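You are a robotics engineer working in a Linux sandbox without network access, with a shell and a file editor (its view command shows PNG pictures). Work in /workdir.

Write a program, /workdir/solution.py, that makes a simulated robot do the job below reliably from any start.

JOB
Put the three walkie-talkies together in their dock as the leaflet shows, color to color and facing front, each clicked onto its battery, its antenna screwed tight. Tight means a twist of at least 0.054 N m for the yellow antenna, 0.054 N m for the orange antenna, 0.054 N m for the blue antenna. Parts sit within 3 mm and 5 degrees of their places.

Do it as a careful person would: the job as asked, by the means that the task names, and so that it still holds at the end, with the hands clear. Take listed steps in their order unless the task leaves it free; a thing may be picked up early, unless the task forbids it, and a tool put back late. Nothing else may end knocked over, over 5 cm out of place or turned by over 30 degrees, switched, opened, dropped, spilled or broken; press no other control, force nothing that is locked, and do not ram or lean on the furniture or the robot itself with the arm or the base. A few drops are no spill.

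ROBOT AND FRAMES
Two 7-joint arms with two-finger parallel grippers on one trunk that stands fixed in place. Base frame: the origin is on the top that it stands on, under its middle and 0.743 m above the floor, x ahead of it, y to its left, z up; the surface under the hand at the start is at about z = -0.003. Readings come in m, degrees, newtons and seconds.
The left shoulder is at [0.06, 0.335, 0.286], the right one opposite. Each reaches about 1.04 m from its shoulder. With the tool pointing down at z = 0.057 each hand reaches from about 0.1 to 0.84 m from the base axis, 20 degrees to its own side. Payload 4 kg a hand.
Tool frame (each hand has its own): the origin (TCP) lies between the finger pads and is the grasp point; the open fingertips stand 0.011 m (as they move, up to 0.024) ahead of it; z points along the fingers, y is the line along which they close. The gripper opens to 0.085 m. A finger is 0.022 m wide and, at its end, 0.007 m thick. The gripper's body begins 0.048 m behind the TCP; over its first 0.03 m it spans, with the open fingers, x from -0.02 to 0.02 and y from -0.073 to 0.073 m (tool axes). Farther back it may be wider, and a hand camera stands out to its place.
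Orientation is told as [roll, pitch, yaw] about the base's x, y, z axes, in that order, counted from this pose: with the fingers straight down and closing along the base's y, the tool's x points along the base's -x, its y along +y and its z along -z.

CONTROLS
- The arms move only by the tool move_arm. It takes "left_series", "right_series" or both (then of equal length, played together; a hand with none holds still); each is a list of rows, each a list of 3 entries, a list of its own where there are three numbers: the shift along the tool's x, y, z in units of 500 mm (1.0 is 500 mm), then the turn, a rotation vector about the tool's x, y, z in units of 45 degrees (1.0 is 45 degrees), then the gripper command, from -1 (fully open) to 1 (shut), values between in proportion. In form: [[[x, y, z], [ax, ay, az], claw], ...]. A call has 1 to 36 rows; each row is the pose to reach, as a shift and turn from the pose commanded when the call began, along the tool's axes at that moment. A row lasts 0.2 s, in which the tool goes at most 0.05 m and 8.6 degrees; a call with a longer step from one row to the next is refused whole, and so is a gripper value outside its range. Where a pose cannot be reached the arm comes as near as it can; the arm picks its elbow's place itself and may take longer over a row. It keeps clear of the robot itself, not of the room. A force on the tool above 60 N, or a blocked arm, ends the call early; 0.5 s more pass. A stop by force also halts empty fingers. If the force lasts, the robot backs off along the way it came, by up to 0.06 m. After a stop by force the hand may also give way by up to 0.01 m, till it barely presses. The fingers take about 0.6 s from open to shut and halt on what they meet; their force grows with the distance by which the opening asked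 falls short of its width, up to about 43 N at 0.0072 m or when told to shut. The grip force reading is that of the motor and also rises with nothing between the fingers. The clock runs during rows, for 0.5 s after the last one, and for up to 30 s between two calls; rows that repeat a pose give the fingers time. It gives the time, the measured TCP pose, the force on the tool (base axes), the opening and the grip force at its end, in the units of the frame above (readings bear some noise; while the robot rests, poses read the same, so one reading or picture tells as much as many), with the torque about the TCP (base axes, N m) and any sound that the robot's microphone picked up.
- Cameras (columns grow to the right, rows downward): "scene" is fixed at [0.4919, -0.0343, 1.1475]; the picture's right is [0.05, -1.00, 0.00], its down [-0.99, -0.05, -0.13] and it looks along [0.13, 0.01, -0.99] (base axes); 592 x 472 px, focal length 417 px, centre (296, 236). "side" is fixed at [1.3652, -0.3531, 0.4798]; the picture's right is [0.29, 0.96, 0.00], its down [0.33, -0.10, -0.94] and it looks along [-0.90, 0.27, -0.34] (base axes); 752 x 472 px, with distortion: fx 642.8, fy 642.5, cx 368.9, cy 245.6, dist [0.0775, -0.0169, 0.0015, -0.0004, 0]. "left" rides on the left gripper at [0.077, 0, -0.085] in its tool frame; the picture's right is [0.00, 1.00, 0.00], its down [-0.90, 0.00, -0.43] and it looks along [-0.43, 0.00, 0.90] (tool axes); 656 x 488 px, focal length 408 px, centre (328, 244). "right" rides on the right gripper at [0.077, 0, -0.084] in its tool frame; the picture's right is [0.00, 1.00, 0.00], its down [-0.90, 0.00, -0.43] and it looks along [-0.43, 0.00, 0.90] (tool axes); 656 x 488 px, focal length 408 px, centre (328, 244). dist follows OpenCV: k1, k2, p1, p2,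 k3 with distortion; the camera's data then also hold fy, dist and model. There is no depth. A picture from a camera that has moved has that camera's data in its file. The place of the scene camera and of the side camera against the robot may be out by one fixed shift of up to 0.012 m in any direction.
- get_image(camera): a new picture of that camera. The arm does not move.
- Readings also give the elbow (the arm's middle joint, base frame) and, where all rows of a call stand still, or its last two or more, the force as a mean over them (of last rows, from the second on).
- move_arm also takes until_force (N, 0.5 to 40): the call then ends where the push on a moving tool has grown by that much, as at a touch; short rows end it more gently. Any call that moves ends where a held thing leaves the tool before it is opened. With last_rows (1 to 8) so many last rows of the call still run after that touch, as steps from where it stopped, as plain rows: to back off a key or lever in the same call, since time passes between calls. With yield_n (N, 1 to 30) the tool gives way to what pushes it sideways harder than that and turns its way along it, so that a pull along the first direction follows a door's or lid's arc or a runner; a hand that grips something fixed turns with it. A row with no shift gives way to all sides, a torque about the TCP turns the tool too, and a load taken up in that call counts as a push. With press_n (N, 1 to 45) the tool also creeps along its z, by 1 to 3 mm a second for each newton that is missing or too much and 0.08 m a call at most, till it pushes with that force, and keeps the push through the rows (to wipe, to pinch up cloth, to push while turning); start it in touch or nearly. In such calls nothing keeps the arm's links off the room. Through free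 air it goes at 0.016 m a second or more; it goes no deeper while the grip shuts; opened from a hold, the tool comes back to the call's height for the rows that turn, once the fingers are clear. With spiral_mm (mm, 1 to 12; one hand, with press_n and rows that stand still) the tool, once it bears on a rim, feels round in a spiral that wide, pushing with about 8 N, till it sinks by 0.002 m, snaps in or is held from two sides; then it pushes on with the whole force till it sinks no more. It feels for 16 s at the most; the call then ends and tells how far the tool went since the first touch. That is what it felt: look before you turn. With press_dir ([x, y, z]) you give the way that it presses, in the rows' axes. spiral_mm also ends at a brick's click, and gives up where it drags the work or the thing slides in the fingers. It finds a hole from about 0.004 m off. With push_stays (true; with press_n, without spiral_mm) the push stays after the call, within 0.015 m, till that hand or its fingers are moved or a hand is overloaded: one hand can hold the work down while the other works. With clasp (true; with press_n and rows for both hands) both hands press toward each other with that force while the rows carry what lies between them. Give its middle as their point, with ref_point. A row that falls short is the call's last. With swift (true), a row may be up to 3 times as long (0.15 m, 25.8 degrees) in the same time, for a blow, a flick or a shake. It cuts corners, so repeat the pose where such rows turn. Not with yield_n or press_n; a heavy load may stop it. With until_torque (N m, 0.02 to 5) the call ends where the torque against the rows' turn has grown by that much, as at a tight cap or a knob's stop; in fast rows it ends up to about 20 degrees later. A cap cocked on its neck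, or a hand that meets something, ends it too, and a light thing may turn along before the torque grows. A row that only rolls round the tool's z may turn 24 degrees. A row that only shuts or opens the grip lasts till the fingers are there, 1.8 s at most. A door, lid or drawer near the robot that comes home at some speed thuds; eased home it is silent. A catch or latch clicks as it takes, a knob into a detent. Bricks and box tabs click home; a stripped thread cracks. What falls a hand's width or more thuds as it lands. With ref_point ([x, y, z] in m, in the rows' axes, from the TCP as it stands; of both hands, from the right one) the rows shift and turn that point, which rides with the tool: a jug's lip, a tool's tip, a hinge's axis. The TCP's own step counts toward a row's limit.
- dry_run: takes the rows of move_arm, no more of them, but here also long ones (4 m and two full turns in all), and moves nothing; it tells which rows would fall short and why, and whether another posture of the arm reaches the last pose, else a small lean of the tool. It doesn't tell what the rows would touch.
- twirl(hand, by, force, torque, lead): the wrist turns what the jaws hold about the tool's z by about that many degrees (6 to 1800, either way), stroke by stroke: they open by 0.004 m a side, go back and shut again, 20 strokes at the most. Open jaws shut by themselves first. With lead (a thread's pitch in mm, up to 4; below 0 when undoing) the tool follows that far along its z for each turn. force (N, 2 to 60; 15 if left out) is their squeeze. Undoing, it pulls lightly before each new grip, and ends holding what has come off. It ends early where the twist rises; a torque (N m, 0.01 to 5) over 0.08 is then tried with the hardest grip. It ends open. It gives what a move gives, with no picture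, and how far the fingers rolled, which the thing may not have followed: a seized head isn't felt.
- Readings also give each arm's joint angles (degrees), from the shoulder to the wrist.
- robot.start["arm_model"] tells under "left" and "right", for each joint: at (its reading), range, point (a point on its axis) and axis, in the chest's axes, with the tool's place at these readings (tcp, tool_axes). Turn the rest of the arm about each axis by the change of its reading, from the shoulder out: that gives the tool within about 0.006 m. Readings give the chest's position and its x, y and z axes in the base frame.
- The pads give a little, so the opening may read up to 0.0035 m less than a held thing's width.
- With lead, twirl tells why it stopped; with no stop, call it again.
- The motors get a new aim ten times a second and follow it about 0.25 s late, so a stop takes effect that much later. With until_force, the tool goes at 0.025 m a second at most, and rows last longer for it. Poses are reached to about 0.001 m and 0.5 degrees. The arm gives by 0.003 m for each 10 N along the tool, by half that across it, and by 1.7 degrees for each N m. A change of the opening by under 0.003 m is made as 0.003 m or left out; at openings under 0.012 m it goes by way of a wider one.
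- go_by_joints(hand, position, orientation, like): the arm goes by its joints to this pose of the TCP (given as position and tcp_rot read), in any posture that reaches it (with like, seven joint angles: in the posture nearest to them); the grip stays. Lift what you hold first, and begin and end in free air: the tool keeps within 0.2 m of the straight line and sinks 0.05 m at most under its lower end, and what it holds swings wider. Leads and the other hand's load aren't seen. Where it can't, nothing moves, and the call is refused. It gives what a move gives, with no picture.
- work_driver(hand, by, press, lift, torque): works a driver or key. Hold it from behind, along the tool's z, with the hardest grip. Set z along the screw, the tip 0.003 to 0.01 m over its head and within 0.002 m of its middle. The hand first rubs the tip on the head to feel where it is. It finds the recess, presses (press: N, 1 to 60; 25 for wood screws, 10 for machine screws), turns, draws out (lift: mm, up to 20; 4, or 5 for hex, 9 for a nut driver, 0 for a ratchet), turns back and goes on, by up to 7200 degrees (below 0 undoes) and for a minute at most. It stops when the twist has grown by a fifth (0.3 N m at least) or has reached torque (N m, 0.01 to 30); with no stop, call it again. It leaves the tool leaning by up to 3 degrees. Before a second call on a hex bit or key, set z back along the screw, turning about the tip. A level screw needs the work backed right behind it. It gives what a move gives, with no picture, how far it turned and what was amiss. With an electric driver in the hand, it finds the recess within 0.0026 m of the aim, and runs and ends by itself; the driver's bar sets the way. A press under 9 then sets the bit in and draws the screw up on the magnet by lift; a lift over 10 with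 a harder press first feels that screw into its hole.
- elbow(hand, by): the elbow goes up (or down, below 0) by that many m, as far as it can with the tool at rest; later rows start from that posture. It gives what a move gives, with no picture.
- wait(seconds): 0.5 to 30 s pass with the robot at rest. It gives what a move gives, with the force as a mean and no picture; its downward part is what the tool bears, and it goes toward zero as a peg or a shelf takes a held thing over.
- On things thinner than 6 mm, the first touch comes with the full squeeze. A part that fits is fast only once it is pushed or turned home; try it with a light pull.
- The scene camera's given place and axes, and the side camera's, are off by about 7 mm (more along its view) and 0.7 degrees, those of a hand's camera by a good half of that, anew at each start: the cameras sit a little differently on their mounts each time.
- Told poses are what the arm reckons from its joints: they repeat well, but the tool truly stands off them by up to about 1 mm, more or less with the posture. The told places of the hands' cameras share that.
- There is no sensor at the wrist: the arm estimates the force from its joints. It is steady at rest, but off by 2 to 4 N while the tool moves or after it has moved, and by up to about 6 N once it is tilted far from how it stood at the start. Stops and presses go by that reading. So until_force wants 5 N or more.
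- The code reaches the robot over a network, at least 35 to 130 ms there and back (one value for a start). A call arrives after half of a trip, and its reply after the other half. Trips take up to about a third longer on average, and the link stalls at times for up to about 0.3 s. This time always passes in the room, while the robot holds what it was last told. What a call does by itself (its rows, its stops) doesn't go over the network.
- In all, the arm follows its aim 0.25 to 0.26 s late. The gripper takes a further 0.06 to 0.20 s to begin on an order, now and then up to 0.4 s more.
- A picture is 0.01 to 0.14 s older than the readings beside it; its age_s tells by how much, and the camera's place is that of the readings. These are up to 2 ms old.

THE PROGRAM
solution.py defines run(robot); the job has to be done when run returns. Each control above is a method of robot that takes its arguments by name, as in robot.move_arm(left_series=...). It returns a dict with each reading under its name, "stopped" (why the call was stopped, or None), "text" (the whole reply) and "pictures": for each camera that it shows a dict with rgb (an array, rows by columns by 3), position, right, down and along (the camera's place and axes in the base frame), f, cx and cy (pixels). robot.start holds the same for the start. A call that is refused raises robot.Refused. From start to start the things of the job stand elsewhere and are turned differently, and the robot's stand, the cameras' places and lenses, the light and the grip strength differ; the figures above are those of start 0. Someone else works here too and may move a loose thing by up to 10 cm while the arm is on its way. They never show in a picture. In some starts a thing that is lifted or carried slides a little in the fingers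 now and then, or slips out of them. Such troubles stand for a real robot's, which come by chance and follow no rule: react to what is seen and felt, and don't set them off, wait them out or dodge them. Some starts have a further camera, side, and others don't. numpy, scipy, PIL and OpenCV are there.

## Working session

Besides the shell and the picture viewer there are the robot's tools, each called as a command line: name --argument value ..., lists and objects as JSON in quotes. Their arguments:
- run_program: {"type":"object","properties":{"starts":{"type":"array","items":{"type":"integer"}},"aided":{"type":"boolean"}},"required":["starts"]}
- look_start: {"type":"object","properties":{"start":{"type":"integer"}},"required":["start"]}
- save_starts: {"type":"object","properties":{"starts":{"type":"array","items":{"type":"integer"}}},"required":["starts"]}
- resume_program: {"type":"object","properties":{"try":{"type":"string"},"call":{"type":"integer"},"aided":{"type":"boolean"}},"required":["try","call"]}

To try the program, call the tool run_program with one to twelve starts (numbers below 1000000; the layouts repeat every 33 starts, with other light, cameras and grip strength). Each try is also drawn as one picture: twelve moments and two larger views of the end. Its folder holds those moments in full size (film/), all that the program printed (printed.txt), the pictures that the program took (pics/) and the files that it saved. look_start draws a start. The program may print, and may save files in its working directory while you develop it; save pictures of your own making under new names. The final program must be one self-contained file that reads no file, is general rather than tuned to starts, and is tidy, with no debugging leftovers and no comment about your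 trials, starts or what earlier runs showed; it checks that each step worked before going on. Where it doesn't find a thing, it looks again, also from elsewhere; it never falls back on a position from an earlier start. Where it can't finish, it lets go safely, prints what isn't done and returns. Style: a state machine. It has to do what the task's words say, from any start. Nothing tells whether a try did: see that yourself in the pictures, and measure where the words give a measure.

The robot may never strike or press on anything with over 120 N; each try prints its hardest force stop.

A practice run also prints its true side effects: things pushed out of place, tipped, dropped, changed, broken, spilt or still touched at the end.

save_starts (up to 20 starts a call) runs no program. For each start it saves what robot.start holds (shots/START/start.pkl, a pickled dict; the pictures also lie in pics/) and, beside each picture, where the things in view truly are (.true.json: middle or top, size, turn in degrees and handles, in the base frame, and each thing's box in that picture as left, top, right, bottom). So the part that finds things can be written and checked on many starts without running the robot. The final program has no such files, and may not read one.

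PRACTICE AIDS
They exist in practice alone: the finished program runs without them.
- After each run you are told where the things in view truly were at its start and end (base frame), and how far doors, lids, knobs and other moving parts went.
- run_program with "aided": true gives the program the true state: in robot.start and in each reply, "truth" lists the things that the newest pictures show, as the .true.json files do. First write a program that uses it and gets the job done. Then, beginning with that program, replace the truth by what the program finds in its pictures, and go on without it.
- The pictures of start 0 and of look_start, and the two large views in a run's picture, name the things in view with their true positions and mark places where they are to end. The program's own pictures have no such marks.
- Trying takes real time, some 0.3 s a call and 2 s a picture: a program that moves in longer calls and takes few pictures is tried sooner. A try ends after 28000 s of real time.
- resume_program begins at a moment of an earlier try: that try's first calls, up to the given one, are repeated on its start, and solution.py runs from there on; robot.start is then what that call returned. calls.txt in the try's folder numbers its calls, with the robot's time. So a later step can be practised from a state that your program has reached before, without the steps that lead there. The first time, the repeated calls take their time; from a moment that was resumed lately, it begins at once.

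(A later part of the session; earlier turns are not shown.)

```bash
cd /workdir; cat dev/src/80_job.py
```

```text
# ---------------------------------------------------------------- the job

State = Enum("State", "CLEAR_VIEW FIND_DOCK FIND_LEAFLET CALIBRATE SURVEY CHOOSE SEARCH EXAMINE PICK "
                      "SET_DOWN INSERT CLICK SCREW CHECK RECOVER PUT_AWAY INSPECT WITHDRAW DONE")

# Wrist roll, distance and lean of the views of the dock that show how a hand's camera is mounted.
CALIBRATION_VIEWS = ((100, 0.28, (0, 0, 0)), (50, 0.21, (15, 0, 0)), (0, 0.26, (0, 22, 0)),
                     (-50, 0.21, (-15, 0, 0)), (-100, 0.19, (0, 0, 0)))
# How far above its seat a part meets the rim, and how far it rests before it is fastened.
RIM = {"battery": POCKET_DEPTH, "radio": PLUG_HEIGHT, "antenna": 0.009}
FIRST_REST = {"battery": 0.0, "radio": 0.0015, "antenna": 0.002}
SURE_MARGIN = 70e-6
CLICK_FORCE = 50
# Turns, opening asked, and the twist (N m) to be read after them. The fingers slip on a tight antenna.
SCREWING_ROUNDS = ((THREAD_TURNS + 0.1, 0.009, 0.11), (0.7, 0.009, 0.1), (1.5, 0.0, 0.085))
MOST_SETBACKS = 10


class Job:
    """The state machine: each state is the method of its name, which returns the next state."""

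    def __init__(self, robot):
        self.robot, self.hands = robot, Hands(robot)
        self.scene = self.hands.scene
        self.arms, self.key, self.hop = [], None, None
        self.finished, self.abandoned = set(), set()
        self.setbacks, self.grasps_tried = Counter(), Counter()

    def run(self):
        state = State.CLEAR_VIEW
        while state is not State.DONE:
            try:
                state = getattr(self, state.name.lower())()
            except (Setback, self.robot.Refused) as setback:
                print(f"{state.name.lower()}: {setback}")
                state = self.after_setback(state, setback)
        missing = [f"{colour} {kind}" for kind, colour in PARTS if (kind, colour) not in self.finished]
        print(f"Not done: {', '.join(missing)}." if missing else "All three walkie-talkies are assembled.")

    def after_setback(self, state, setback):
        if state is State.WITHDRAW:
            return State.DONE
        self.setbacks[self.key] += 1
        if self.setbacks[self.key] >= MOST_SETBACKS:
            if self.key is None or self.setbacks[self.key] > MOST_SETBACKS + 3:
                return State.WITHDRAW
            self.abandoned.add(self.key)
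        return State.FIND_DOCK if isinstance(setback, DockMoved) else State.RECOVER

    def observe(self, target, distance, dislike=None):
        view = self.hands.look(target, distance, self.arms, dislike=dislike)
        if view:
            self.scene.notice(view)
        return view

    # -- getting to know the scene

    def clear_view(self):
        self.hands.park_both()
        return State.FIND_DOCK

    def find_dock(self):
        cameras = [name for name in self.robot.start["pictures"] if name in ("scene", "side")]
        hints = sorted((spot_dock(self.hands.photo(name)) for name in cameras), key=lambda hint: -hint[0])
        places = [dock.middle for dock in [self.scene.dock, *(hint[1] for hint in hints)] if dock]
        places += [np.array([x, y, 0]) for x in (0.45, 0.75, 0.2) for y in (0, 0.35, -0.35)]
        for place in places:
            for _ in range(2):
                view = self.hands.look(place, 0.5, self.arms or self.hands.arms)
                score, dock = spot_dock(view) if view else (0, None)
                if score < 0.4:
                    break
                if self.scene.accept_dock(view, dock):
                    return State.SURVEY if self.arms else State.FIND_LEAFLET
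                place = dock.middle
        print("The dock was not found within reach.")
        return State.WITHDRAW

    def find_leaflet(self):
        scene, points = self.scene, np.zeros((0, 3))
        places = [scene.beside_dock(x, y) for y in (0.12, 0.3, -0.2) for x in (-0.25, 0.25)]
        for _ in range(6):
            place = places.pop(0)
            views = [self.hands.look(place + side * scene.dock.pose[:3, 0], 0.5, self.hands.arms)
                     for side in (0.035, -0.035)]
            if all(views):
                points = np.vstack([points, common_points(*views)])
            seen_before = scene.leaflet
            scene.leaflet, doubt = spot_leaflet(points, scene.level)
            if scene.leaflet and (doubt < 0.06 or seen_before):
                scene.fence_leaflet(doubt)
                break
            if scene.leaflet:
                places.insert(0, scene.leaflet.pose[:3, 3] + Z * 0.03)
        scene.headroom = 0.112
        return State.CALIBRATE

    def calibrate(self):
        """Fit the dock and each hand camera's mounting and white to views from all round."""
        dock, self.arms = self.scene.dock, []
        for arm in sorted(self.hands.arms, key=lambda arm: arm is not self.hands.arm):
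            way_round = np.copysign(DEG, arm.posture(arm.pose).roll)
            views = [self.hands.look(dock.pose[:3, 3], distance, [arm], lean,
                                     lambda poses: 3 * np.abs(arm.posture(poses).roll - roll * way_round))
                     for roll, distance, lean in CALIBRATION_VIEWS]
            if calibrate_camera(arm, [view for view in views if view], dock):
                self.arms.append(arm)
        if not self.arms:
            raise DockMoved("neither hand gets good views of the dock")
        return State.SURVEY

    def survey(self):
        places = [self.scene.beside_dock(x, y) for x, y in ((-0.29, -0.05), (0, 0.08), (0.29, -0.05))]
        for place in sorted(places, key=lambda place: np.linalg.norm(place - self.hands.arm.shoulder)):
            self.observe(place, 0.36)
        return State.CHOOSE

    # -- one part after the other

    def choose(self):
        """Take the cheapest part of the leaflet's present step."""
        scene = self.scene
        due = [key for number, key in enumerate(PARTS) if key not in self.finished | self.abandoned
               and (number < 3 or PARTS[number - 3] in self.finished)]
        due = [scene.held.key] if scene.held else [key for key in due if key[0] == due[0][0]]
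        if not due:
            return State.INSPECT
        for self.key in due:
            if self.key in self.abandoned:
                return State.PUT_AWAY
            if self.key in scene.seated:
                return self.fastening()
        for self.key in [] if scene.held else PARTS:
            if self.key not in {*scene.loose, *scene.seated, *self.abandoned}:
                return State.SEARCH
        hops = [plan(scene, self.arms, scene.held or scene.loose[self.key], self.surcharge) for self.key in due]
        self.hop = min(filter(None, hops), key=lambda hop: hop.cost, default=self.hop)
        if not any(hops):
            if scene.held:
                return State.PUT_AWAY
            self.setbacks[self.key] += 3
            raise Setback(f"no hand can get at the {scene.loose.pop(self.key)}")
        self.key = self.hop.key
        return self.placing() if scene.held else State.PICK if self.is_sure() else State.EXAMINE

    def surcharge(self, arm, grasp):
        if self.scene.held:
            return 0 if arm is self.hop.arm and grasp.name == self.hop.grasp.name else np.inf
        return 0.5 * (arm is not self.hands.arm) + 1.5 * self.grasps_tried[self.key, arm, grasp.name]

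    def is_sure(self):
        votes = self.scene.loose[self.key].votes
        return self.key[0] == "antenna" or votes[0] - votes[1:].max() > SURE_MARGIN

    def placing(self):
        return State.INSERT if self.hop.stop is None else State.SET_DOWN

    def fastening(self):
        return {"battery": State.CHECK, "radio": State.CLICK, "antenna": State.SCREW}[self.key[0]]

    def search(self):
        """Look where the part or its like was last seen, then ever farther round the dock."""
        scene = self.scene
        seen = sorted(scene.last_seen, key=lambda key: (key != self.key, key[0] != self.key[0]))
        start = np.r_[scene.last_seen[seen[0]][:2], scene.level + 0.03] if seen else scene.dock.middle
        places = [scene.beside_dock(x, y) for x in (-0.44, -0.22, 0, 0.22, 0.44) for y in (-0.15, 0.05, 0.25)]
        places.sort(key=lambda place: np.linalg.norm(place - start))
        for place in [start, start, *places]:
            facing = self.hands.arm.pose[:3, 0]
            self.observe(place, 0.33, lambda poses: np.abs(poses[:, :3, 0] @ facing))
            if self.key in scene.loose:
                return State.CHOOSE
        print(f"The {Thing(*self.key)} is nowhere to be seen.")
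        self.abandoned.add(self.key)
        return State.CHOOSE

    def examine(self):
        """Look from several sides until it is plain which way round the part is."""
        for angle in (0, 50, -50, 90):
            part = self.scene.loose[self.key]
            side = turn(Z * angle * DEG)[:3, :3] @ part.pose[:3, 1 if part.pose[2, 2] > 0.7 else 0]
            self.observe(part.middle, 0.21, lambda poses: -3 * np.abs(poses[:, :3, 0] @ side))
            if self.key not in self.scene.loose or self.is_sure():
                return State.CHOOSE
        raise Setback(f"can't tell the front of the {self.scene.loose.pop(self.key)} from its back")

    def pick(self):
        _, key, arm, grasp, _ = self.hop
        planned = self.scene.loose[key].pose
        self.grasps_tried[key, arm, grasp.name] += 1
        arm.asked_opening = grasp.width + FINGER_PLAY
        if not self.hands.travel(arm, planned @ grasp.pose @ shift(-Z * STAND_OFF)):
            raise Setback(f"the {arm.side} hand finds no way to the {self.scene.loose[key]}")
        self.scene.notice(self.hands.photo(), expected=key)
        part = self.scene.loose.get(key)
        if part is None or np.any(np.greater(gap(planned, part.pose), (0.008, 8 * DEG))):
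            self.grasps_tried[key, arm, grasp.name] -= 1
            raise Setback(f"the {Thing(*key)} is not where it was")
        self.hands.take(part, grasp)
        return self.placing()

    def set_down(self):
        part = self.scene.held
        self.hands.carry_over(self.hop.stop, 0.025)
        if abs(self.hands.lower_onto(self.hop.stop, 0.025)) > 0.009:
            self.scene.bare &= np.linalg.norm(map_points(part.middle[2]) - part.middle, axis=-1) > 0.03
            raise Setback(f"the {part} does not meet the table where expected")
        self.hands.let_go()
        self.scene.loose[self.key] = part
        self.hands.arm.back_off()
        self.scene.notice(self.hands.photo(), expected=self.key)
        self.setbacks[self.key] += 0.5
        if self.setbacks[self.key] > MOST_SETBACKS:
            self.abandoned.add(self.key)
        return State.CHOOSE

    def insert(self):
        scene, part = self.scene, self.scene.held
        twist = np.eye(4)
        if part.kind == "antenna":
            seats = np.array([scene.in_seat(self.key).pose @ turn(Z * yaw * DEG) for yaw in range(0, 360, 10)])
            rolls = self.hop.arm.posture(seats @ self.hop.grasp.pose).roll
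            costs = hold_costs(scene, [self.hop.arm], part, seats, [self.hop.grasp]).ravel()
            twist = between(seats[0], seats[np.argmin(costs + np.abs(rolls + 70 * DEG))])

        def seat():
            return scene.in_seat(self.key).pose @ twist

        hands, hover = self.hands, RIM[part.kind] + 0.011
        hands.carry_over(seat(), hover + 0.04)
        for x, y in ((0, 0), (0, 0), (2, 0), (-2, 0), (0, 2), (0, -2)):
            hands.move([hands.hand_for(seat(), hover)] * 2, stride=0.015)
            scene.notice(hands.photo())
            proud = hands.lower_onto(shift(scene.dock.pose[:3, :2] @ [x, y] / 1000) @ seat(), hover)
            if abs(proud - FIRST_REST[part.kind]) < 0.003:
                hands.let_go()
                scene.seated.add(self.key)
                return self.fastening()
            hands.move([shift(Z * (hover + 0.004 - proud)) @ hands.arm.pose], stride=0.01)
        print(f"The {part} does not go into its seat; it is set down and taken anew.")
        self.setbacks[self.key] += 3
        return State.PUT_AWAY

    def click(self):
        """Press on the radio's top with the fingertips, either side of knob and stud."""
        hands, radio = self.hands, self.scene.in_seat(self.key)
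        hands.arm.back_off(0.05)
        spread = 0.013
        tips = np.array([shift([-0.002, 0, RADIO_HEIGHT + fingertip_lead(spread)]) @ turn(Z * yaw) @ TOOL_DOWN
                         for yaw in (0, np.pi)])
        _, arm, tip = min(((arm.strain(radio.pose @ tip) + gap(arm.pose, radio.pose @ tip)[1] / 3
                            + (arm is not hands.arm), arm, tip) for arm in self.arms for tip in tips),
                          key=lambda option: option[0])
        arm.asked_opening = spread
        if not hands.travel(arm, shift(Z * 0.02) @ radio.pose @ tip):
            raise Setback(f"no hand gets over the {radio}")
        self.confirm_seated()
        top = self.scene.in_seat(self.key).pose @ tip
        if not arm.feel_toward(shift(-Z * 0.008) @ top) or gap(arm.pose, top)[0] > 0.005:
            raise Setback(f"the top of the {radio} is not at its height")
        clicked = "snap" in arm.heard or "click" in arm.heard
        for _ in range(12):
            if clicked or arm.force[2] > CLICK_FORCE or not arm.follow([arm.pose @ shift(Z * 0.002)]):
                break
            clicked = "snap" in arm.heard or "click" in arm.heard
        if not clicked:
            self.setbacks[self.key] += 3
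            raise Setback(f"the {radio} was not heard to click")
        return State.CHECK

    def screw(self):
        """Turn the antenna down its thread, stroke by stroke, until it holds the twist."""
        hands, antenna = self.hands, self.scene.in_seat(self.key)
        point = (antenna.pose @ grasps_of(antenna)[0].pose)[:3, 3]
        arm, run = max(((arm, roll_range(self.scene, arm, point, self.key)) for arm in self.arms),
                       key=lambda option: len(option[1]) + 6 * (option[0] is hands.arm))
        if len(run) < 4:
            raise Setback(f"no hand has room to turn the {antenna}")
        if gap(arm.pose, run[0])[0] > 0.015 or arm.pose[2, 2] > -0.9:
            hands.arm.back_off()
            arm.asked_opening = ANTENNA_WIDTH + FINGER_PLAY
            if not hands.travel(arm, shift(Z * STAND_OFF) @ run[0]):
                raise Setback(f"no hand gets over the {antenna}")
            self.confirm_seated()
        start = shift(self.scene.in_seat(self.key).middle - antenna.middle) @ run[0]
        angle = (len(run) - 1) * 10 * DEG
        for turns, opening, least in SCREWING_ROUNDS:
            for _ in range(int(np.ceil(turns * 2 * np.pi / angle))):
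                hands.stroke(start, angle, opening)
            twist = np.mean([hands.stroke(start, min(angle, trial * DEG), opening) for trial in (52, 43, 34, 25)])
            if twist > least:
                print(f"The {antenna} holds a twist of {twist:.2f} N m.")
                return State.CHECK
        self.setbacks[self.key] += 3
        raise Setback(f"the {antenna} does not get tight")

    def confirm_seated(self):
        view, part = self.hands.photo(), self.scene.in_seat(self.key)
        self.scene.notice(view)
        if not self.scene.is_seated(view, self.key):
            self.scene.seated.remove(self.key)
            raise Setback(f"the {part} is not in its seat")

    def check(self):
        self.hands.arm.back_off(0.08)
        self.confirm_seated()
        self.finished.add(self.key)
        return State.CHOOSE

    # -- setbacks and the end

    def recover(self):
        """Get clear of what the hand was at."""
        arm = self.hands.arm
        if self.scene.held:
            self.hands.move([shift(Z * 0.03) @ arm.pose], stride=0.01)
        elif clearance(arm.pose, hand_balls(arm.opening), self.scene.blocks()) < 0.008:
            if arm.asked_opening < arm.opening - 0.002:
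                self.hands.let_go()
            arm.back_off()
        return State.CHOOSE if self.arms else State.FIND_DOCK

    def put_away(self):
        """Set the held part down on the table."""
        scene, part = self.scene, self.scene.held
        stops = np.array([resting(part, face, yaw * DEG, spot, scene.level) for face in FACES
                          for spot in scene.free_spots(part.middle) for yaw in range(0, 360, 30)])
        costs = hold_costs(scene, [self.hop.arm], part, stops.reshape(-1, 4, 4), [self.hop.grasp])
        if np.isinf(costs).all():
            raise Setback(f"there is no place to set the {part} down")
        self.hop = self.hop._replace(stop=stops[costs.argmin()])
        return State.SET_DOWN

    def inspect(self):
        """Look at the whole dock from its front."""
        self.key, front = None, -self.scene.dock.pose[:3, 1]
        view = self.observe(self.scene.dock.middle + Z * 0.1, 0.32, lambda poses: -2 * poses[:, :3, 0] @ front)
        amiss = {key for key in self.finished if view and not self.scene.is_seated(view, key)}
        if amiss:
            self.finished -= amiss
            raise Setback(f"not in place: {', '.join(str(Thing(*key)) for key in amiss)}")
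        return State.WITHDRAW

    def withdraw(self):
        arm = self.hands.arm
        if self.scene.held:
            arm.feel_toward(shift(Z * (self.scene.level - arm.pose[2, 3])) @ arm.pose)
            self.hands.let_go()
            arm.back_off()
        self.hands.park_both()
        return State.DONE


def run(robot):
    Job(robot).run()
```

```bash
cd /workdir; cat dev/src/20_vision.py dev/src/30_finding.py
```

```text
# ---------------------------------------------------------------- pictures

HUES = {"yellow": (49, 14), "orange": (18, 12), "blue": (218, 20)}
FINGERS = 255


def camera_pose(picture):
    axes = np.column_stack([picture["right"], picture["down"], picture["along"]])
    return shift(picture["position"]) @ turn(Rotation.from_matrix(axes).as_rotvec())


def fill(canvas, outline, value):
    cv2.fillConvexPoly(canvas, np.round(outline * 8).astype(np.int32), value, shift=3)


def sample(image, pixels, how=cv2.INTER_LINEAR):
    pixels = np.asarray(pixels, np.float32)
    return cv2.remap(image, pixels[..., 0], pixels[..., 1], how, borderMode=cv2.BORDER_REPLICATE)


class View:
    """One picture, white-balanced, with maps of where the three colours and dark things are."""

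    def __init__(self, picture, arm=None):
        self.arm, self.told = arm, camera_pose(picture)
        self.focal, self.centre = picture["f"], np.array([picture["cx"], picture["cy"]]) - 0.5
        rgb = np.asarray(picture["rgb"])
        if "dist" in picture:
            lens = np.array([[self.focal, 0, picture["cx"]], [0, self.focal, picture["cy"]], Z])
            rgb = cv2.undistort(rgb, lens, np.asarray(picture["dist"], float))
        self.size = np.array(rgb.shape[1::-1])
        self.grey = cv2.cvtColor(rgb, cv2.COLOR_RGB2GRAY)
        self.rgb = cv2.GaussianBlur(rgb.astype(np.float32) / 255, (0, 0), 0.8) + 0.002
        self.fingers = np.zeros(rgb.shape[:2], np.uint8)
        if arm:
            self.mask_fingers()
            self.rgb /= arm.white
        self.map_colours()

    @property
    def pose(self):
        return self.told @ self.arm.lens_error if self.arm else self.told

    def project(self, points, pose=None):
        pose = self.pose if pose is None else pose
        local = (points - pose[:3, 3]) @ pose[:3, :3]
        return self.centre + self.focal * local[..., :2] / np.maximum(local[..., 2:], 0.01)

    def rays(self, pixels):
        flat = (np.asarray(pixels) - self.centre) / self.focal
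        return unit(np.insert(flat, 2, 1.0, axis=-1)) @ self.pose[:3, :3].T

    def on_level(self, pixels, height):
        rays, eye = self.rays(pixels), self.pose[:3, 3]
        return eye + rays * (height - eye[2]) / np.minimum(rays[..., 2:], -0.05)

    def shows(self, pixels, margin=2):
        inside = ((pixels > margin) & (pixels < self.size - 1 - margin)).all(-1)
        column, row = np.moveaxis(np.clip(pixels, 0, self.size - 1).round().astype(int), -1, 0)
        return inside & (self.fingers[row, column] == 0)

    def mask_fingers(self):
        tip, pad = fingertip_lead(self.arm.opening), self.arm.opening / 2
        sections = [(0.011, pad, pad + 0.007, tip), (0.011, pad, pad + 0.014, tip - 0.013),
                    (0.011, pad, pad + 0.016, tip - 0.038), (0.016, pad, pad + 0.031, tip - 0.041),
                    (0.02, pad - 0.002, pad + 0.032, tip - 0.055), (0.02, 0.006, pad / 3 + 0.06, -0.075)]
        for side in (-1, 1):
            for pair in zip(sections, sections[1:]):
                corners = np.array([(x, side * y, z) for half, inner, outer, z in pair
                                    for x in (-half, half) for y in (inner, outer)])
                pixels = self.project(apply(self.arm.pose, corners))
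                fill(self.fingers, cv2.convexHull(np.float32(pixels)), FINGERS)
        self.fingers = cv2.dilate(self.fingers, np.ones((9, 9), np.uint8))

    def map_colours(self):
        hue, purity, self.light = cv2.split(cv2.cvtColor(self.rgb, cv2.COLOR_RGB2HSV))
        lit = ramp(self.light, 0.08, 0.16)
        wooden = ((hue < 65) & (purity > 0.2) & (purity < 0.66) & (self.light > 0.3)
                  & (self.fingers == 0))[::3, ::3]
        unlike_top = 1.0
        if wooden.mean() > 0.08:
            top_hue, top_purity = np.median(hue[::3, ::3][wooden]), np.median(purity[::3, ::3][wooden])
            unlike_top = ramp(np.hypot((hue - top_hue) / 70, np.maximum(purity - top_purity, 0)), 0.1, 0.22)
        shade = self.light / np.percentile(self.light[::4, ::4], 85)
        purity_under_glare = purity + 0.12 * ramp(shade, 0.85, 1.05)
        self.paint = {}
        for colour, (middle, half) in HUES.items():
            off = np.abs((hue - middle + 180) % 360 - 180)
            strong = (ramp(purity_under_glare, 0.3, 0.5) if colour == "blue"
                      else ramp(purity_under_glare, 0.35, 0.6) * unlike_top)
            self.paint[colour] = np.float32(ramp(off, half + 4, half) * strong * lit)
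        plain = 1 - np.maximum.reduce(list(self.paint.values()))
        self.paint["dark"] = np.float32(ramp(shade, 0.52, 0.38) * plain)
        self.paint["grey"] = np.float32(ramp(shade, 0.7, 0.55) * plain)


Outline = namedtuple("Outline", "thing finish corners pixels")


def draw(view, things):
    """The outlines of the things' pieces, far to near, and a picture of their numbers (from 1)."""
    camera, outlines = view.pose, []
    eye = camera[:3, 3]
    for thing in sorted(things, key=lambda t: (t.kind in KINDS, -np.linalg.norm(t.middle - eye))):
        if (thing.middle - eye) @ camera[:3, 2] < 0.04:
            continue
        local_eye = between(thing.pose, camera)[:3, 3]
        body, *fittings = thing.pieces
        sides = [(local_eye - piece.corners[0]) @ piece.facing > 0 for piece in fittings]
        for piece in ([p for p, near in zip(fittings, sides) if not near and len(p.corners) > 4]
                      + [body] + [p for p, near in zip(fittings, sides) if near]):
            corners = np.maximum(piece.corners, [-1, -1, thing.sunk_to - thing.pose[2, 3]])
            pixels = view.project(apply(thing.pose, corners), camera)
            hull = cv2.convexHull(np.float32(pixels), returnPoints=False)[:, 0]
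            finish = thing.colour if piece.finish == "paint" else piece.finish
            outlines.append(Outline(thing, finish, corners[hull], pixels[hull]))
    numbers = np.zeros_like(view.fingers)
    for number, outline in enumerate(outlines, 1):
        fill(numbers, outline.pixels, number)
    return outlines, numbers | view.fingers


Edges = namedtuple("Edges", "points normals targets weights")


def edge_points(view, thing, others):
    """Points along the thing's visible edges, with their outward normals and both finishes."""
    outlines, numbers = draw(view, [thing, *others])
    finishes = np.full(256, "none", dtype="<U6")
    finishes[1:len(outlines) + 1] = [outline.finish for outline in outlines]
    found = []
    for number, outline in enumerate(outlines, 1):
        if outline.thing is not thing:
            continue
        sides = np.roll(outline.pixels, -1, 0) - outline.pixels
        lengths = np.linalg.norm(sides, axis=1)
        ends = np.cumsum(lengths)
        along = np.arange(0.01, ends[-1], max(4.0, ends[-1] / 200))
        side = np.searchsorted(ends, along)
        share = (1 - (ends[side] - along) / lengths[side])[:, None]
        points = outline.corners[side] * (1 - share) + np.roll(outline.corners, -1, 0)[side] * share
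        found.append((points, unit(sides[side, ::-1] * [1, -1]), np.full(len(side), number)))
    if not found:
        return np.zeros((0, 3)), np.zeros((0, 2)), finishes[:0], finishes[:0]
    points, normals, own = map(np.concatenate, zip(*found))
    pixels = view.project(apply(thing.pose, points))
    inner, outer = sample(numbers, [pixels - 2 * normals, pixels + 2.5 * normals], cv2.INTER_NEAREST)
    keep = view.shows(pixels, 4) & (inner == own) & (outer != FINGERS) & (
        (finishes[outer] != finishes[own]) | (outer == 0))
    return points[keep], normals[keep], finishes[own[keep]], finishes[outer[keep]]


def match_edges(view, thing, others, reach):
    """Where each edge point is found in the picture, within `reach` pixels along its normal."""
    points, normals, inner, outer = edge_points(view, thing, others)
    if len(points) < 6:
        return Edges(points[:0], normals[:0], np.zeros(0), np.zeros(0))
    pixels = view.project(apply(thing.pose, points))
    offsets = np.arange(-reach - 3, reach + 4)
    probes = pixels[:, None] + normals[:, None] * offsets[:, None]
    rgb, light = sample(view.rgb, probes), sample(view.light, probes)
    step = np.linalg.norm(rgb[:, 3:-1] - rgb[:, 1:-3], axis=-1)
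    fitting = ramp(light[:, 4:] / light[:, :-4], 1.0, 1.4)
    for colour in set(COLOURS) & (set(inner) | set(outer)):
        paint = sample(view.paint[colour], probes) * np.sqrt(light / light.max(1, keepdims=True))
        fall = paint[:, :-4] - paint[:, 4:]
        fitting[outer == colour] = ramp(-fall[outer == colour], -0.05, 0.4)
        fitting[inner == colour] = ramp(fall[inner == colour], -0.05, 0.4)
    peaks = (step[:, 1:-1] >= step[:, :-2]) & (step[:, 1:-1] > step[:, 2:])
    strength = (step / (step + 0.06) * fitting * view.shows(probes[:, 2:-2]))[:, 1:-1] * peaks
    offsets, rows = offsets[3:-3], np.arange(len(points))

    expected = np.zeros(len(points))
    if reach > 6:
        shifts = np.array(list(itertools.product(offsets[::2], repeat=2)))
        moved = shifts[np.hypot(*shifts.T) <= reach] @ normals.T
        support = cv2.dilate(np.float32(strength), np.ones((1, 5), np.uint8))
        votes = support[rows, moved.round().astype(int) + reach].sum(1)
        expected = moved[np.argmax(votes * (1 - 0.15 * np.abs(moved).max(1) / reach))]
    best = np.argmax(strength / (1 + ((offsets - expected[:, None]) / 4) ** 2), axis=1)
    before, at, after = (step[rows, best + i] for i in range(3))
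    fine = np.clip(0.5 * (after - before) / np.maximum(2 * at - before - after, 1e-6), -0.5, 0.5)
    return Edges(points, normals, dot(normals, pixels) + offsets[best] + fine, strength[rows, best])


def refine(thing, views, others, leeway, reaches=(10, 4, 3), axes=None, lens_leeway=None):
    """Move the thing until its edges meet those in the views.

    `leeway` tells how far its middle may shift along, and it may turn about, the given axes (the
    base's if None). With `lens_leeway` the mounting error of the views' camera is fitted too.
    """
    pivot = np.eye(4) if axes is None else axes.copy()
    pivot[:3, 3] = thing.middle
    rest = between(pivot, thing.pose)
    scale = np.r_[leeway, np.zeros(6) if lens_leeway is None else lens_leeway]
    free, state = np.flatnonzero(scale), np.zeros(12)
    if lens_leeway is not None:
        state[6:] = step_of(views[0].arm.lens_error) / scale[6:]

    def errors(state):
        step = state * scale
        pose = pivot @ nudge(step[:6]) @ rest
        cameras = [view.pose if lens_leeway is None else view.told @ nudge(step[6:]) for view in views]
        return np.concatenate([dot(e.normals, view.project(apply(pose, e.points), camera)) - e.targets
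                               for view, camera, e in zip(views, cameras, edges)])

    for reach in reaches:
        edges = [match_edges(view, thing, others, reach) for view in views]
        trust = np.concatenate([e.weights for e in edges])
        if len(trust) == 0:
            return
        for tolerance in (reach / 2, reach / 4, 1.0):
            error = errors(state)
            slopes = np.array([errors(state + 0.01 * np.eye(12)[i]) - error for i in free]) / 0.01
            weighted = slopes * trust / (1 + (error / max(tolerance, 1.0)) ** 2) ** 2 / 4
            state[free] -= np.linalg.solve(weighted @ slopes.T + np.eye(len(free)),
                                           weighted @ error + state[free])
        thing.pose = pivot @ nudge((state * scale)[:6]) @ rest
        if lens_leeway is not None:
            views[0].arm.lens_error = nudge((state * scale)[6:])


def stencil(view, thing, others=()):
    """A picture of numbers and each number's finish; what is not of the thing is "hidden"."""
    outlines, numbers = draw(view, [thing, *others])
    finishes = np.full(256, "hidden", dtype="<U6")
    finishes[:len(outlines) + 1] = ["none"] + [o.finish if o.thing is thing else "hidden" for o in outlines]
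    return finishes, numbers


def share_in_view(view, thing, others):
    corners = apply(thing.pose, np.vstack([piece.corners for piece in thing.pieces]))
    pixels = view.project(np.maximum(corners, [-9, -9, thing.sunk_to]))
    finishes, numbers = stencil(view, thing, others)
    drawn = np.bincount(numbers.ravel(), minlength=256)[~np.isin(finishes, ("none", "hidden"))]
    return drawn.sum() / max(cv2.contourArea(cv2.convexHull(np.float32(pixels))), 1)


def agreement(view, thing, others):
    """The share of the thing's drawing that the picture bears out, less the stray paint round it."""
    finishes, numbers = stencil(view, thing, others)
    drawn = np.uint8(~np.isin(finishes, ("none", "hidden")))[numbers]
    if drawn.sum() < 30:
        return 0.0
    rim = int(np.sqrt(drawn.sum()) / 4) + 2
    left, top, width, height = cv2.boundingRect(drawn)
    window = np.s_[max(top - rim, 0):top + height + rim, max(left - rim, 0):left + width + rim]
    numbers, drawn = numbers[window], drawn[window]
    seen = {finish: image[window] for finish, image in view.paint.items()}
    paint = seen.get(thing.colour, 0 * seen["dark"])
    seen["print"], seen["brass"] = (1 - paint) * (0.6 + 0.4 * seen["dark"]), 1 - seen["dark"]
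    borne = sum(seen[finish][(finishes == finish)[numbers]].sum() for finish in set(finishes) & set(seen))
    around = cv2.dilate(drawn, np.ones((2 * rim + 1,) * 2, np.uint8)) & (numbers == 0)
    return float(borne / (drawn.sum() + (ramp(paint, 0.4, 1) * around).sum()))


def grade(view, thing, others):
    """How well the thing's edges and areas match the picture, from 0 to 1."""
    edges = match_edges(view, thing, others, 3)
    errors = dot(edges.normals, view.project(apply(thing.pose, edges.points))) - edges.targets
    tolerance = max(1.6, 0.0007 * view.focal / np.linalg.norm(thing.middle - view.pose[:3, 3]))
    met = np.sum((np.abs(errors) < tolerance) & (edges.weights > 0.2)) / max(len(errors), 1)
    return (met + 2 * agreement(view, thing, others)) / 3


# ---------------------------------------------------------------- finding things

CELL = 0.005
MAP_CORNER, MAP_CELLS = np.array([-0.5, -0.9]), 360


def map_points(height):
    cells = np.moveaxis(np.indices((MAP_CELLS, MAP_CELLS)), 0, -1)
    return np.insert(MAP_CORNER + CELL * cells, 2, height, axis=-1)


def plan_view(view, image, height):
    """The image laid onto a level of the map (rows along x), and where the view shows that."""
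    pixels = view.project(map_points(height))
    return sample(image, pixels), view.shows(pixels)


def spot_dock(view):
    """The likeliest place of the dock, a dark top with three labels in a row, and its score."""
    rgb, shown = plan_view(view, view.rgb, DOCK_HEIGHT)
    rgb = cv2.GaussianBlur(rgb, (0, 0), 0.8) / np.percentile(view.light[::4, ::4], 85)
    (red, green, blue), light = cv2.split(rgb), rgb.max(-1)
    maps = {"yellow": ramp(green - blue - np.abs(red - green), -0.05, 0.3) ** 2,
            "orange": ramp(red - green - np.abs(green - blue), -0.05, 0.15) ** 2,
            "blue": ramp(blue - red, -0.05, 0.25) ** 2,
            "dark": ramp(light, 0.65, 0.15), "grey": ramp(light, 0.9, 0.45)}
    maps = {name: np.pad(np.log(np.where(shown, value, 0.2) + 0.02), 30, constant_values=-4)
            for name, value in maps.items()}
    probes = [probe for colour, x in POCKET_X.items() for side in (-1, 1)
              for probe in ((colour, x + side * 0.017, -0.033), ("dark", x + side * 0.012, 0.0),
                            ("grey", x + side * 0.022, 0.034), ("grey", x + side * 0.039, -0.025))]
    best = -np.inf, None
    for yaw in np.arange(0, 360, 3) * DEG:
        score = 0
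        for name, x, y in probes:
            row, column = 30 + np.round(turn(Z * yaw)[:2, :2] @ [x, y] / CELL).astype(int)
            score = score + maps[name][row:row + MAP_CELLS, column:column + MAP_CELLS]
        if score.max() > best[0]:
            place = MAP_CORNER + CELL * np.array(np.unravel_index(score.argmax(), score.shape))
            best = score.max(), shift([*place, DOCK_HEIGHT]) @ turn(Z * yaw)
    return np.exp(best[0] / len(probes)), Thing("dock", pose=best[1])


def calibrate_camera(arm, views, dock):
    """Fit the dock and the mounting of the arm's camera, and take its white from the dock's grey."""
    if len(views) < 3:
        return False
    refine(dock, views, [], [0.01, 0.01, 0.01, 0, 0, 0.05], (24, 12, 6, 3),
           lens_leeway=[0.003, 0.003, 0.004, 0.006, 0.006, 0.006])
    if np.median([grade(view, dock, []) for view in views]) < GOOD_FIT:
        raise DockMoved("the views of the dock do not agree")
    finishes, numbers = stencil(views[0], dock)
    white = np.median(views[0].rgb[(finishes == "grey")[numbers]], axis=0) * arm.white * [1.03, 1, 0.97]
    arm.white = np.float32(white / white.mean())
    return True


def common_points(first, second):
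    """Points of texture that both views show, placed where their rays meet."""
    sift = cv2.SIFT_create()
    (spots, looks), (other_spots, other_looks) = (
        sift.detectAndCompute(view.grey, ~view.fingers) for view in (first, second))
    if not spots or not other_spots:
        return np.zeros((0, 3))
    matches = cv2.BFMatcher(crossCheck=True).match(looks, other_looks)
    rays = first.rays([spots[match.queryIdx].pt for match in matches])
    other_rays = second.rays([other_spots[match.trainIdx].pt for match in matches])
    baseline, across = second.pose[:3, 3] - first.pose[:3, 3], np.cross(rays, other_rays)
    depth = dot(np.cross(baseline, other_rays), across) / (dot(across, across) + 1e-9)
    met = (np.abs(unit(across) @ baseline) < 0.003) & (depth > 0.15)
    return first.pose[:3, 3] + rays[met] * depth[met, None]


def spot_leaflet(points, level):
    """The leaning board that the points show, and how far it may be off sideways; or None."""
    points = points[(points[:, 2] > level + 0.02) & (points[:, 2] < level + LEAFLET_HEIGHT)]
    best, random = np.zeros(len(points), bool), np.random.default_rng(0)
    for _ in range(1500 if len(points) > 20 else 0):
        first, second, third = random.choice(points, 3, replace=False)
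        normal, offsets = unit(np.cross(second - first, third - first)), points - first
        near = (np.abs(offsets @ normal) < 0.004) & (np.linalg.norm(offsets, axis=1) < 0.4)
        if 0.4 < abs(normal[2]) < 0.6 and np.sum(near & (points[:, 2] > level + 0.1)) > 6:
            best = max(best, near, key=np.sum)
    if best.sum() < 20:
        return None, np.inf
    middle = points[best].mean(0)
    normal = np.linalg.svd(points[best] - middle, full_matrices=False)[2][2]
    frame = shift([*middle[:2], level]) @ turn(Z * (bearing(normal * normal[2]) + np.pi / 2))
    left, right = np.percentile((points[best] - middle) @ frame[:3, 0], (2, 98))
    pose = frame @ shift([(left + right) / 2, LEAFLET_RUN * (level - middle[2]), 0])
    return Thing("leaflet", pose=pose), abs(LEAFLET_HALF - 0.02 - (right - left) / 2)


FACES = (0 * X, X * np.pi / 2, -X * np.pi / 2, Y * np.pi / 2, -Y * np.pi / 2)
PAINT_AREA = {"battery": (5e-4, 9e-3), "radio": (5e-4, 12e-3), "antenna": (5e-5, 2e-3)}
AT_REST = np.array([0.01, 0.01, 0.0015, 0.002, 0.002, 0.3])
ASKEW = np.array([0.01, 0.01, 0.01, 0.2, 0.2, 0.3])
GOOD_FIT = 0.68


def resting(part, face, yaw, place, level):
    """The part's pose when it rests on the level, tipped onto a face, its middle over the place."""
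    pose = turn(Z * yaw) @ turn(face) @ shift(-part.core)
    return shift([*place[:2], level + np.abs(pose[2, :3]) @ part.body / 2]) @ pose


def largest_patch(view, colour, done):
    """The largest patch of a colour outside the mask `done`, as a mask."""
    mask = np.uint8((view.paint[colour] > 0.7) & ~done)
    mask = cv2.morphologyEx(mask, cv2.MORPH_OPEN, np.ones((3, 3), np.uint8))
    mask = cv2.morphologyEx(mask, cv2.MORPH_CLOSE, np.ones((7, 7), np.uint8))
    count, labels, stats, _ = cv2.connectedComponentsWithStats(mask)
    return labels == (1 + stats[1:, cv2.CC_STAT_AREA].argmax() if count > 1 else -1)


def guesses(view, part, place, level):
    """The five ways of resting near the place whose drawings suit the picture best."""
    every, play = int(np.ceil(view.focal / np.linalg.norm(place - view.pose[:3, 3]) / 500)), 12
    evidence = np.dstack([view.paint[part.colour], view.paint["dark"]])[::every, ::every] * 2 - 1
    evidence[view.fingers[::every, ::every] > 0] = 0
    evidence = np.pad(evidence, ((play, play), (play, play), (0, 0)))
    worth = {part.colour: (1, 0), "dark": (0, 0.7), "print": (-0.4, 0.4)}

    def slide(guess):
        finishes, numbers = stencil(view, guess)
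        numbers = numbers[::every, ::every] % FINGERS
        left, top, width, height = cv2.boundingRect(numbers)
        if width == 0:
            return -np.inf
        pattern = np.float32([worth.get(finish, (0, 0)) for finish in finishes[:numbers.max() + 1]])
        _, score, _, spot = cv2.minMaxLoc(cv2.matchTemplate(
            evidence[top:top + height + 2 * play, left:left + width + 2 * play],
            pattern[numbers[top:top + height, left:left + width]], cv2.TM_CCORR))
        pixel = view.project(guess.middle) + (np.array(spot) - play) * every
        guess.pose = shift(view.on_level(pixel, guess.middle[2]) - guess.middle) @ guess.pose
        return score

    ways = [part.at(resting(part, face, yaw * DEG, place, level)) for yaw in range(0, 360, 20)
            for face in (FACES[1:2] if part.kind == "antenna" else FACES)]
    if part.kind == "antenna":
        ways += [Thing(*part.key, shift([*place[:2], level]), level + sunk) for sunk in (0, HOLDER_HEIGHT)]
    return sorted(ways, key=slide)[-5:]


def settle(view, part, others):
    """Fit a resting part to the view, letting it lie askew only if that is much better."""
    spinning = part.kind == "antenna" and part.pose[2, 2] > 0.9
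    refine(part, [view], others, AT_REST * [1, 1, 1, 1, 1, not spinning])
    mark = grade(view, part, others)
    if 0.5 < mark < 0.78:
        askew = part.at(part.pose)
        refine(askew, [view], others, ASKEW, (10, 6, 4, 3))
        if grade(view, askew, others) > mark + 0.1:
            part.pose, mark = askew.pose, grade(view, askew, others) - 0.05
    return mark


def spot_parts(view, colour, dock, known):
    """The parts of a colour that the view shows besides the known things."""
    known, done = list(known), np.zeros(view.fingers.shape, bool)
    for _ in range(6):
        done |= cv2.dilate(draw(view, known)[1], np.ones((7, 7), np.uint8)) > 0
        patch = largest_patch(view, colour, done)
        if patch.sum() < 50:
            return
        centre, level = np.argwhere(patch).mean(0)[::-1], dock.pose[2, 3]
        if dock.block().distance(view.on_level(centre, level + 0.02)) > 0.021:
            level += TRAY_FLOOR - DOCK_HEIGHT
        place = view.on_level(centre, level + 0.025)
        distance = np.linalg.norm(place - view.pose[:3, 3])
        area = patch.sum() * (distance / view.focal) ** 2
        fits = [(settle(view, guess, known), guess)
                for kind, (least, most) in PAINT_AREA.items() if least < area < most and distance < 0.6
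                for guess in guesses(view, Thing(kind, colour), place, level)
                if agreement(view, guess, known) > 0.45]
        mark, part = max(fits, key=lambda fit: fit[0], default=(0, None))
        if mark > GOOD_FIT and share_in_view(view, part, known) > 0.75:
            known.append(part)
            yield part
        else:
            done |= patch


def fittings_seen(view, part, others):
    """The area of the part's labels, keys and knobs that is seen, less that which is missed."""
    finishes, numbers = stencil(view, part, others)
    fittings = np.uint8(np.isin(finishes, ("dark", "print")))[numbers]
    body = np.zeros_like(numbers)
    fill(body, cv2.convexHull(np.float32(view.project(apply(part.pose, part.pieces[0].corners)))), 1)
    beside = (cv2.dilate(fittings & ~body, np.ones((15, 15), np.uint8)) > 0) & (numbers == 0)
    backdrop = np.percentile(view.light[beside], 60) if beside.any() else 1.0
    inside = cv2.erode(fittings, np.ones((4, 4), np.uint8)) > 0
    seen = np.where(body[inside], 1 - view.paint[part.colour][inside],
                    ramp(view.light[inside] / backdrop, 0.8, 0.55))
    return np.sum(2 * seen - 1) * (np.linalg.norm(part.middle - view.pose[:3, 3]) / view.focal) ** 2


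def weigh_sides(view, part, others):
    """Count the view's vote on which way round the part is, and turn it the winning way."""
    poses = [part.pose @ shift(part.core) @ turn(axis * np.pi) @ shift(-part.core)
             for axis in (0 * X, X, Y, Z)]
    votes = part.votes + [fittings_seen(view, part.at(pose), others) for pose in poses]
    part.pose, part.votes = poses[votes.argmax()], votes[np.arange(4) ^ votes.argmax()]
```

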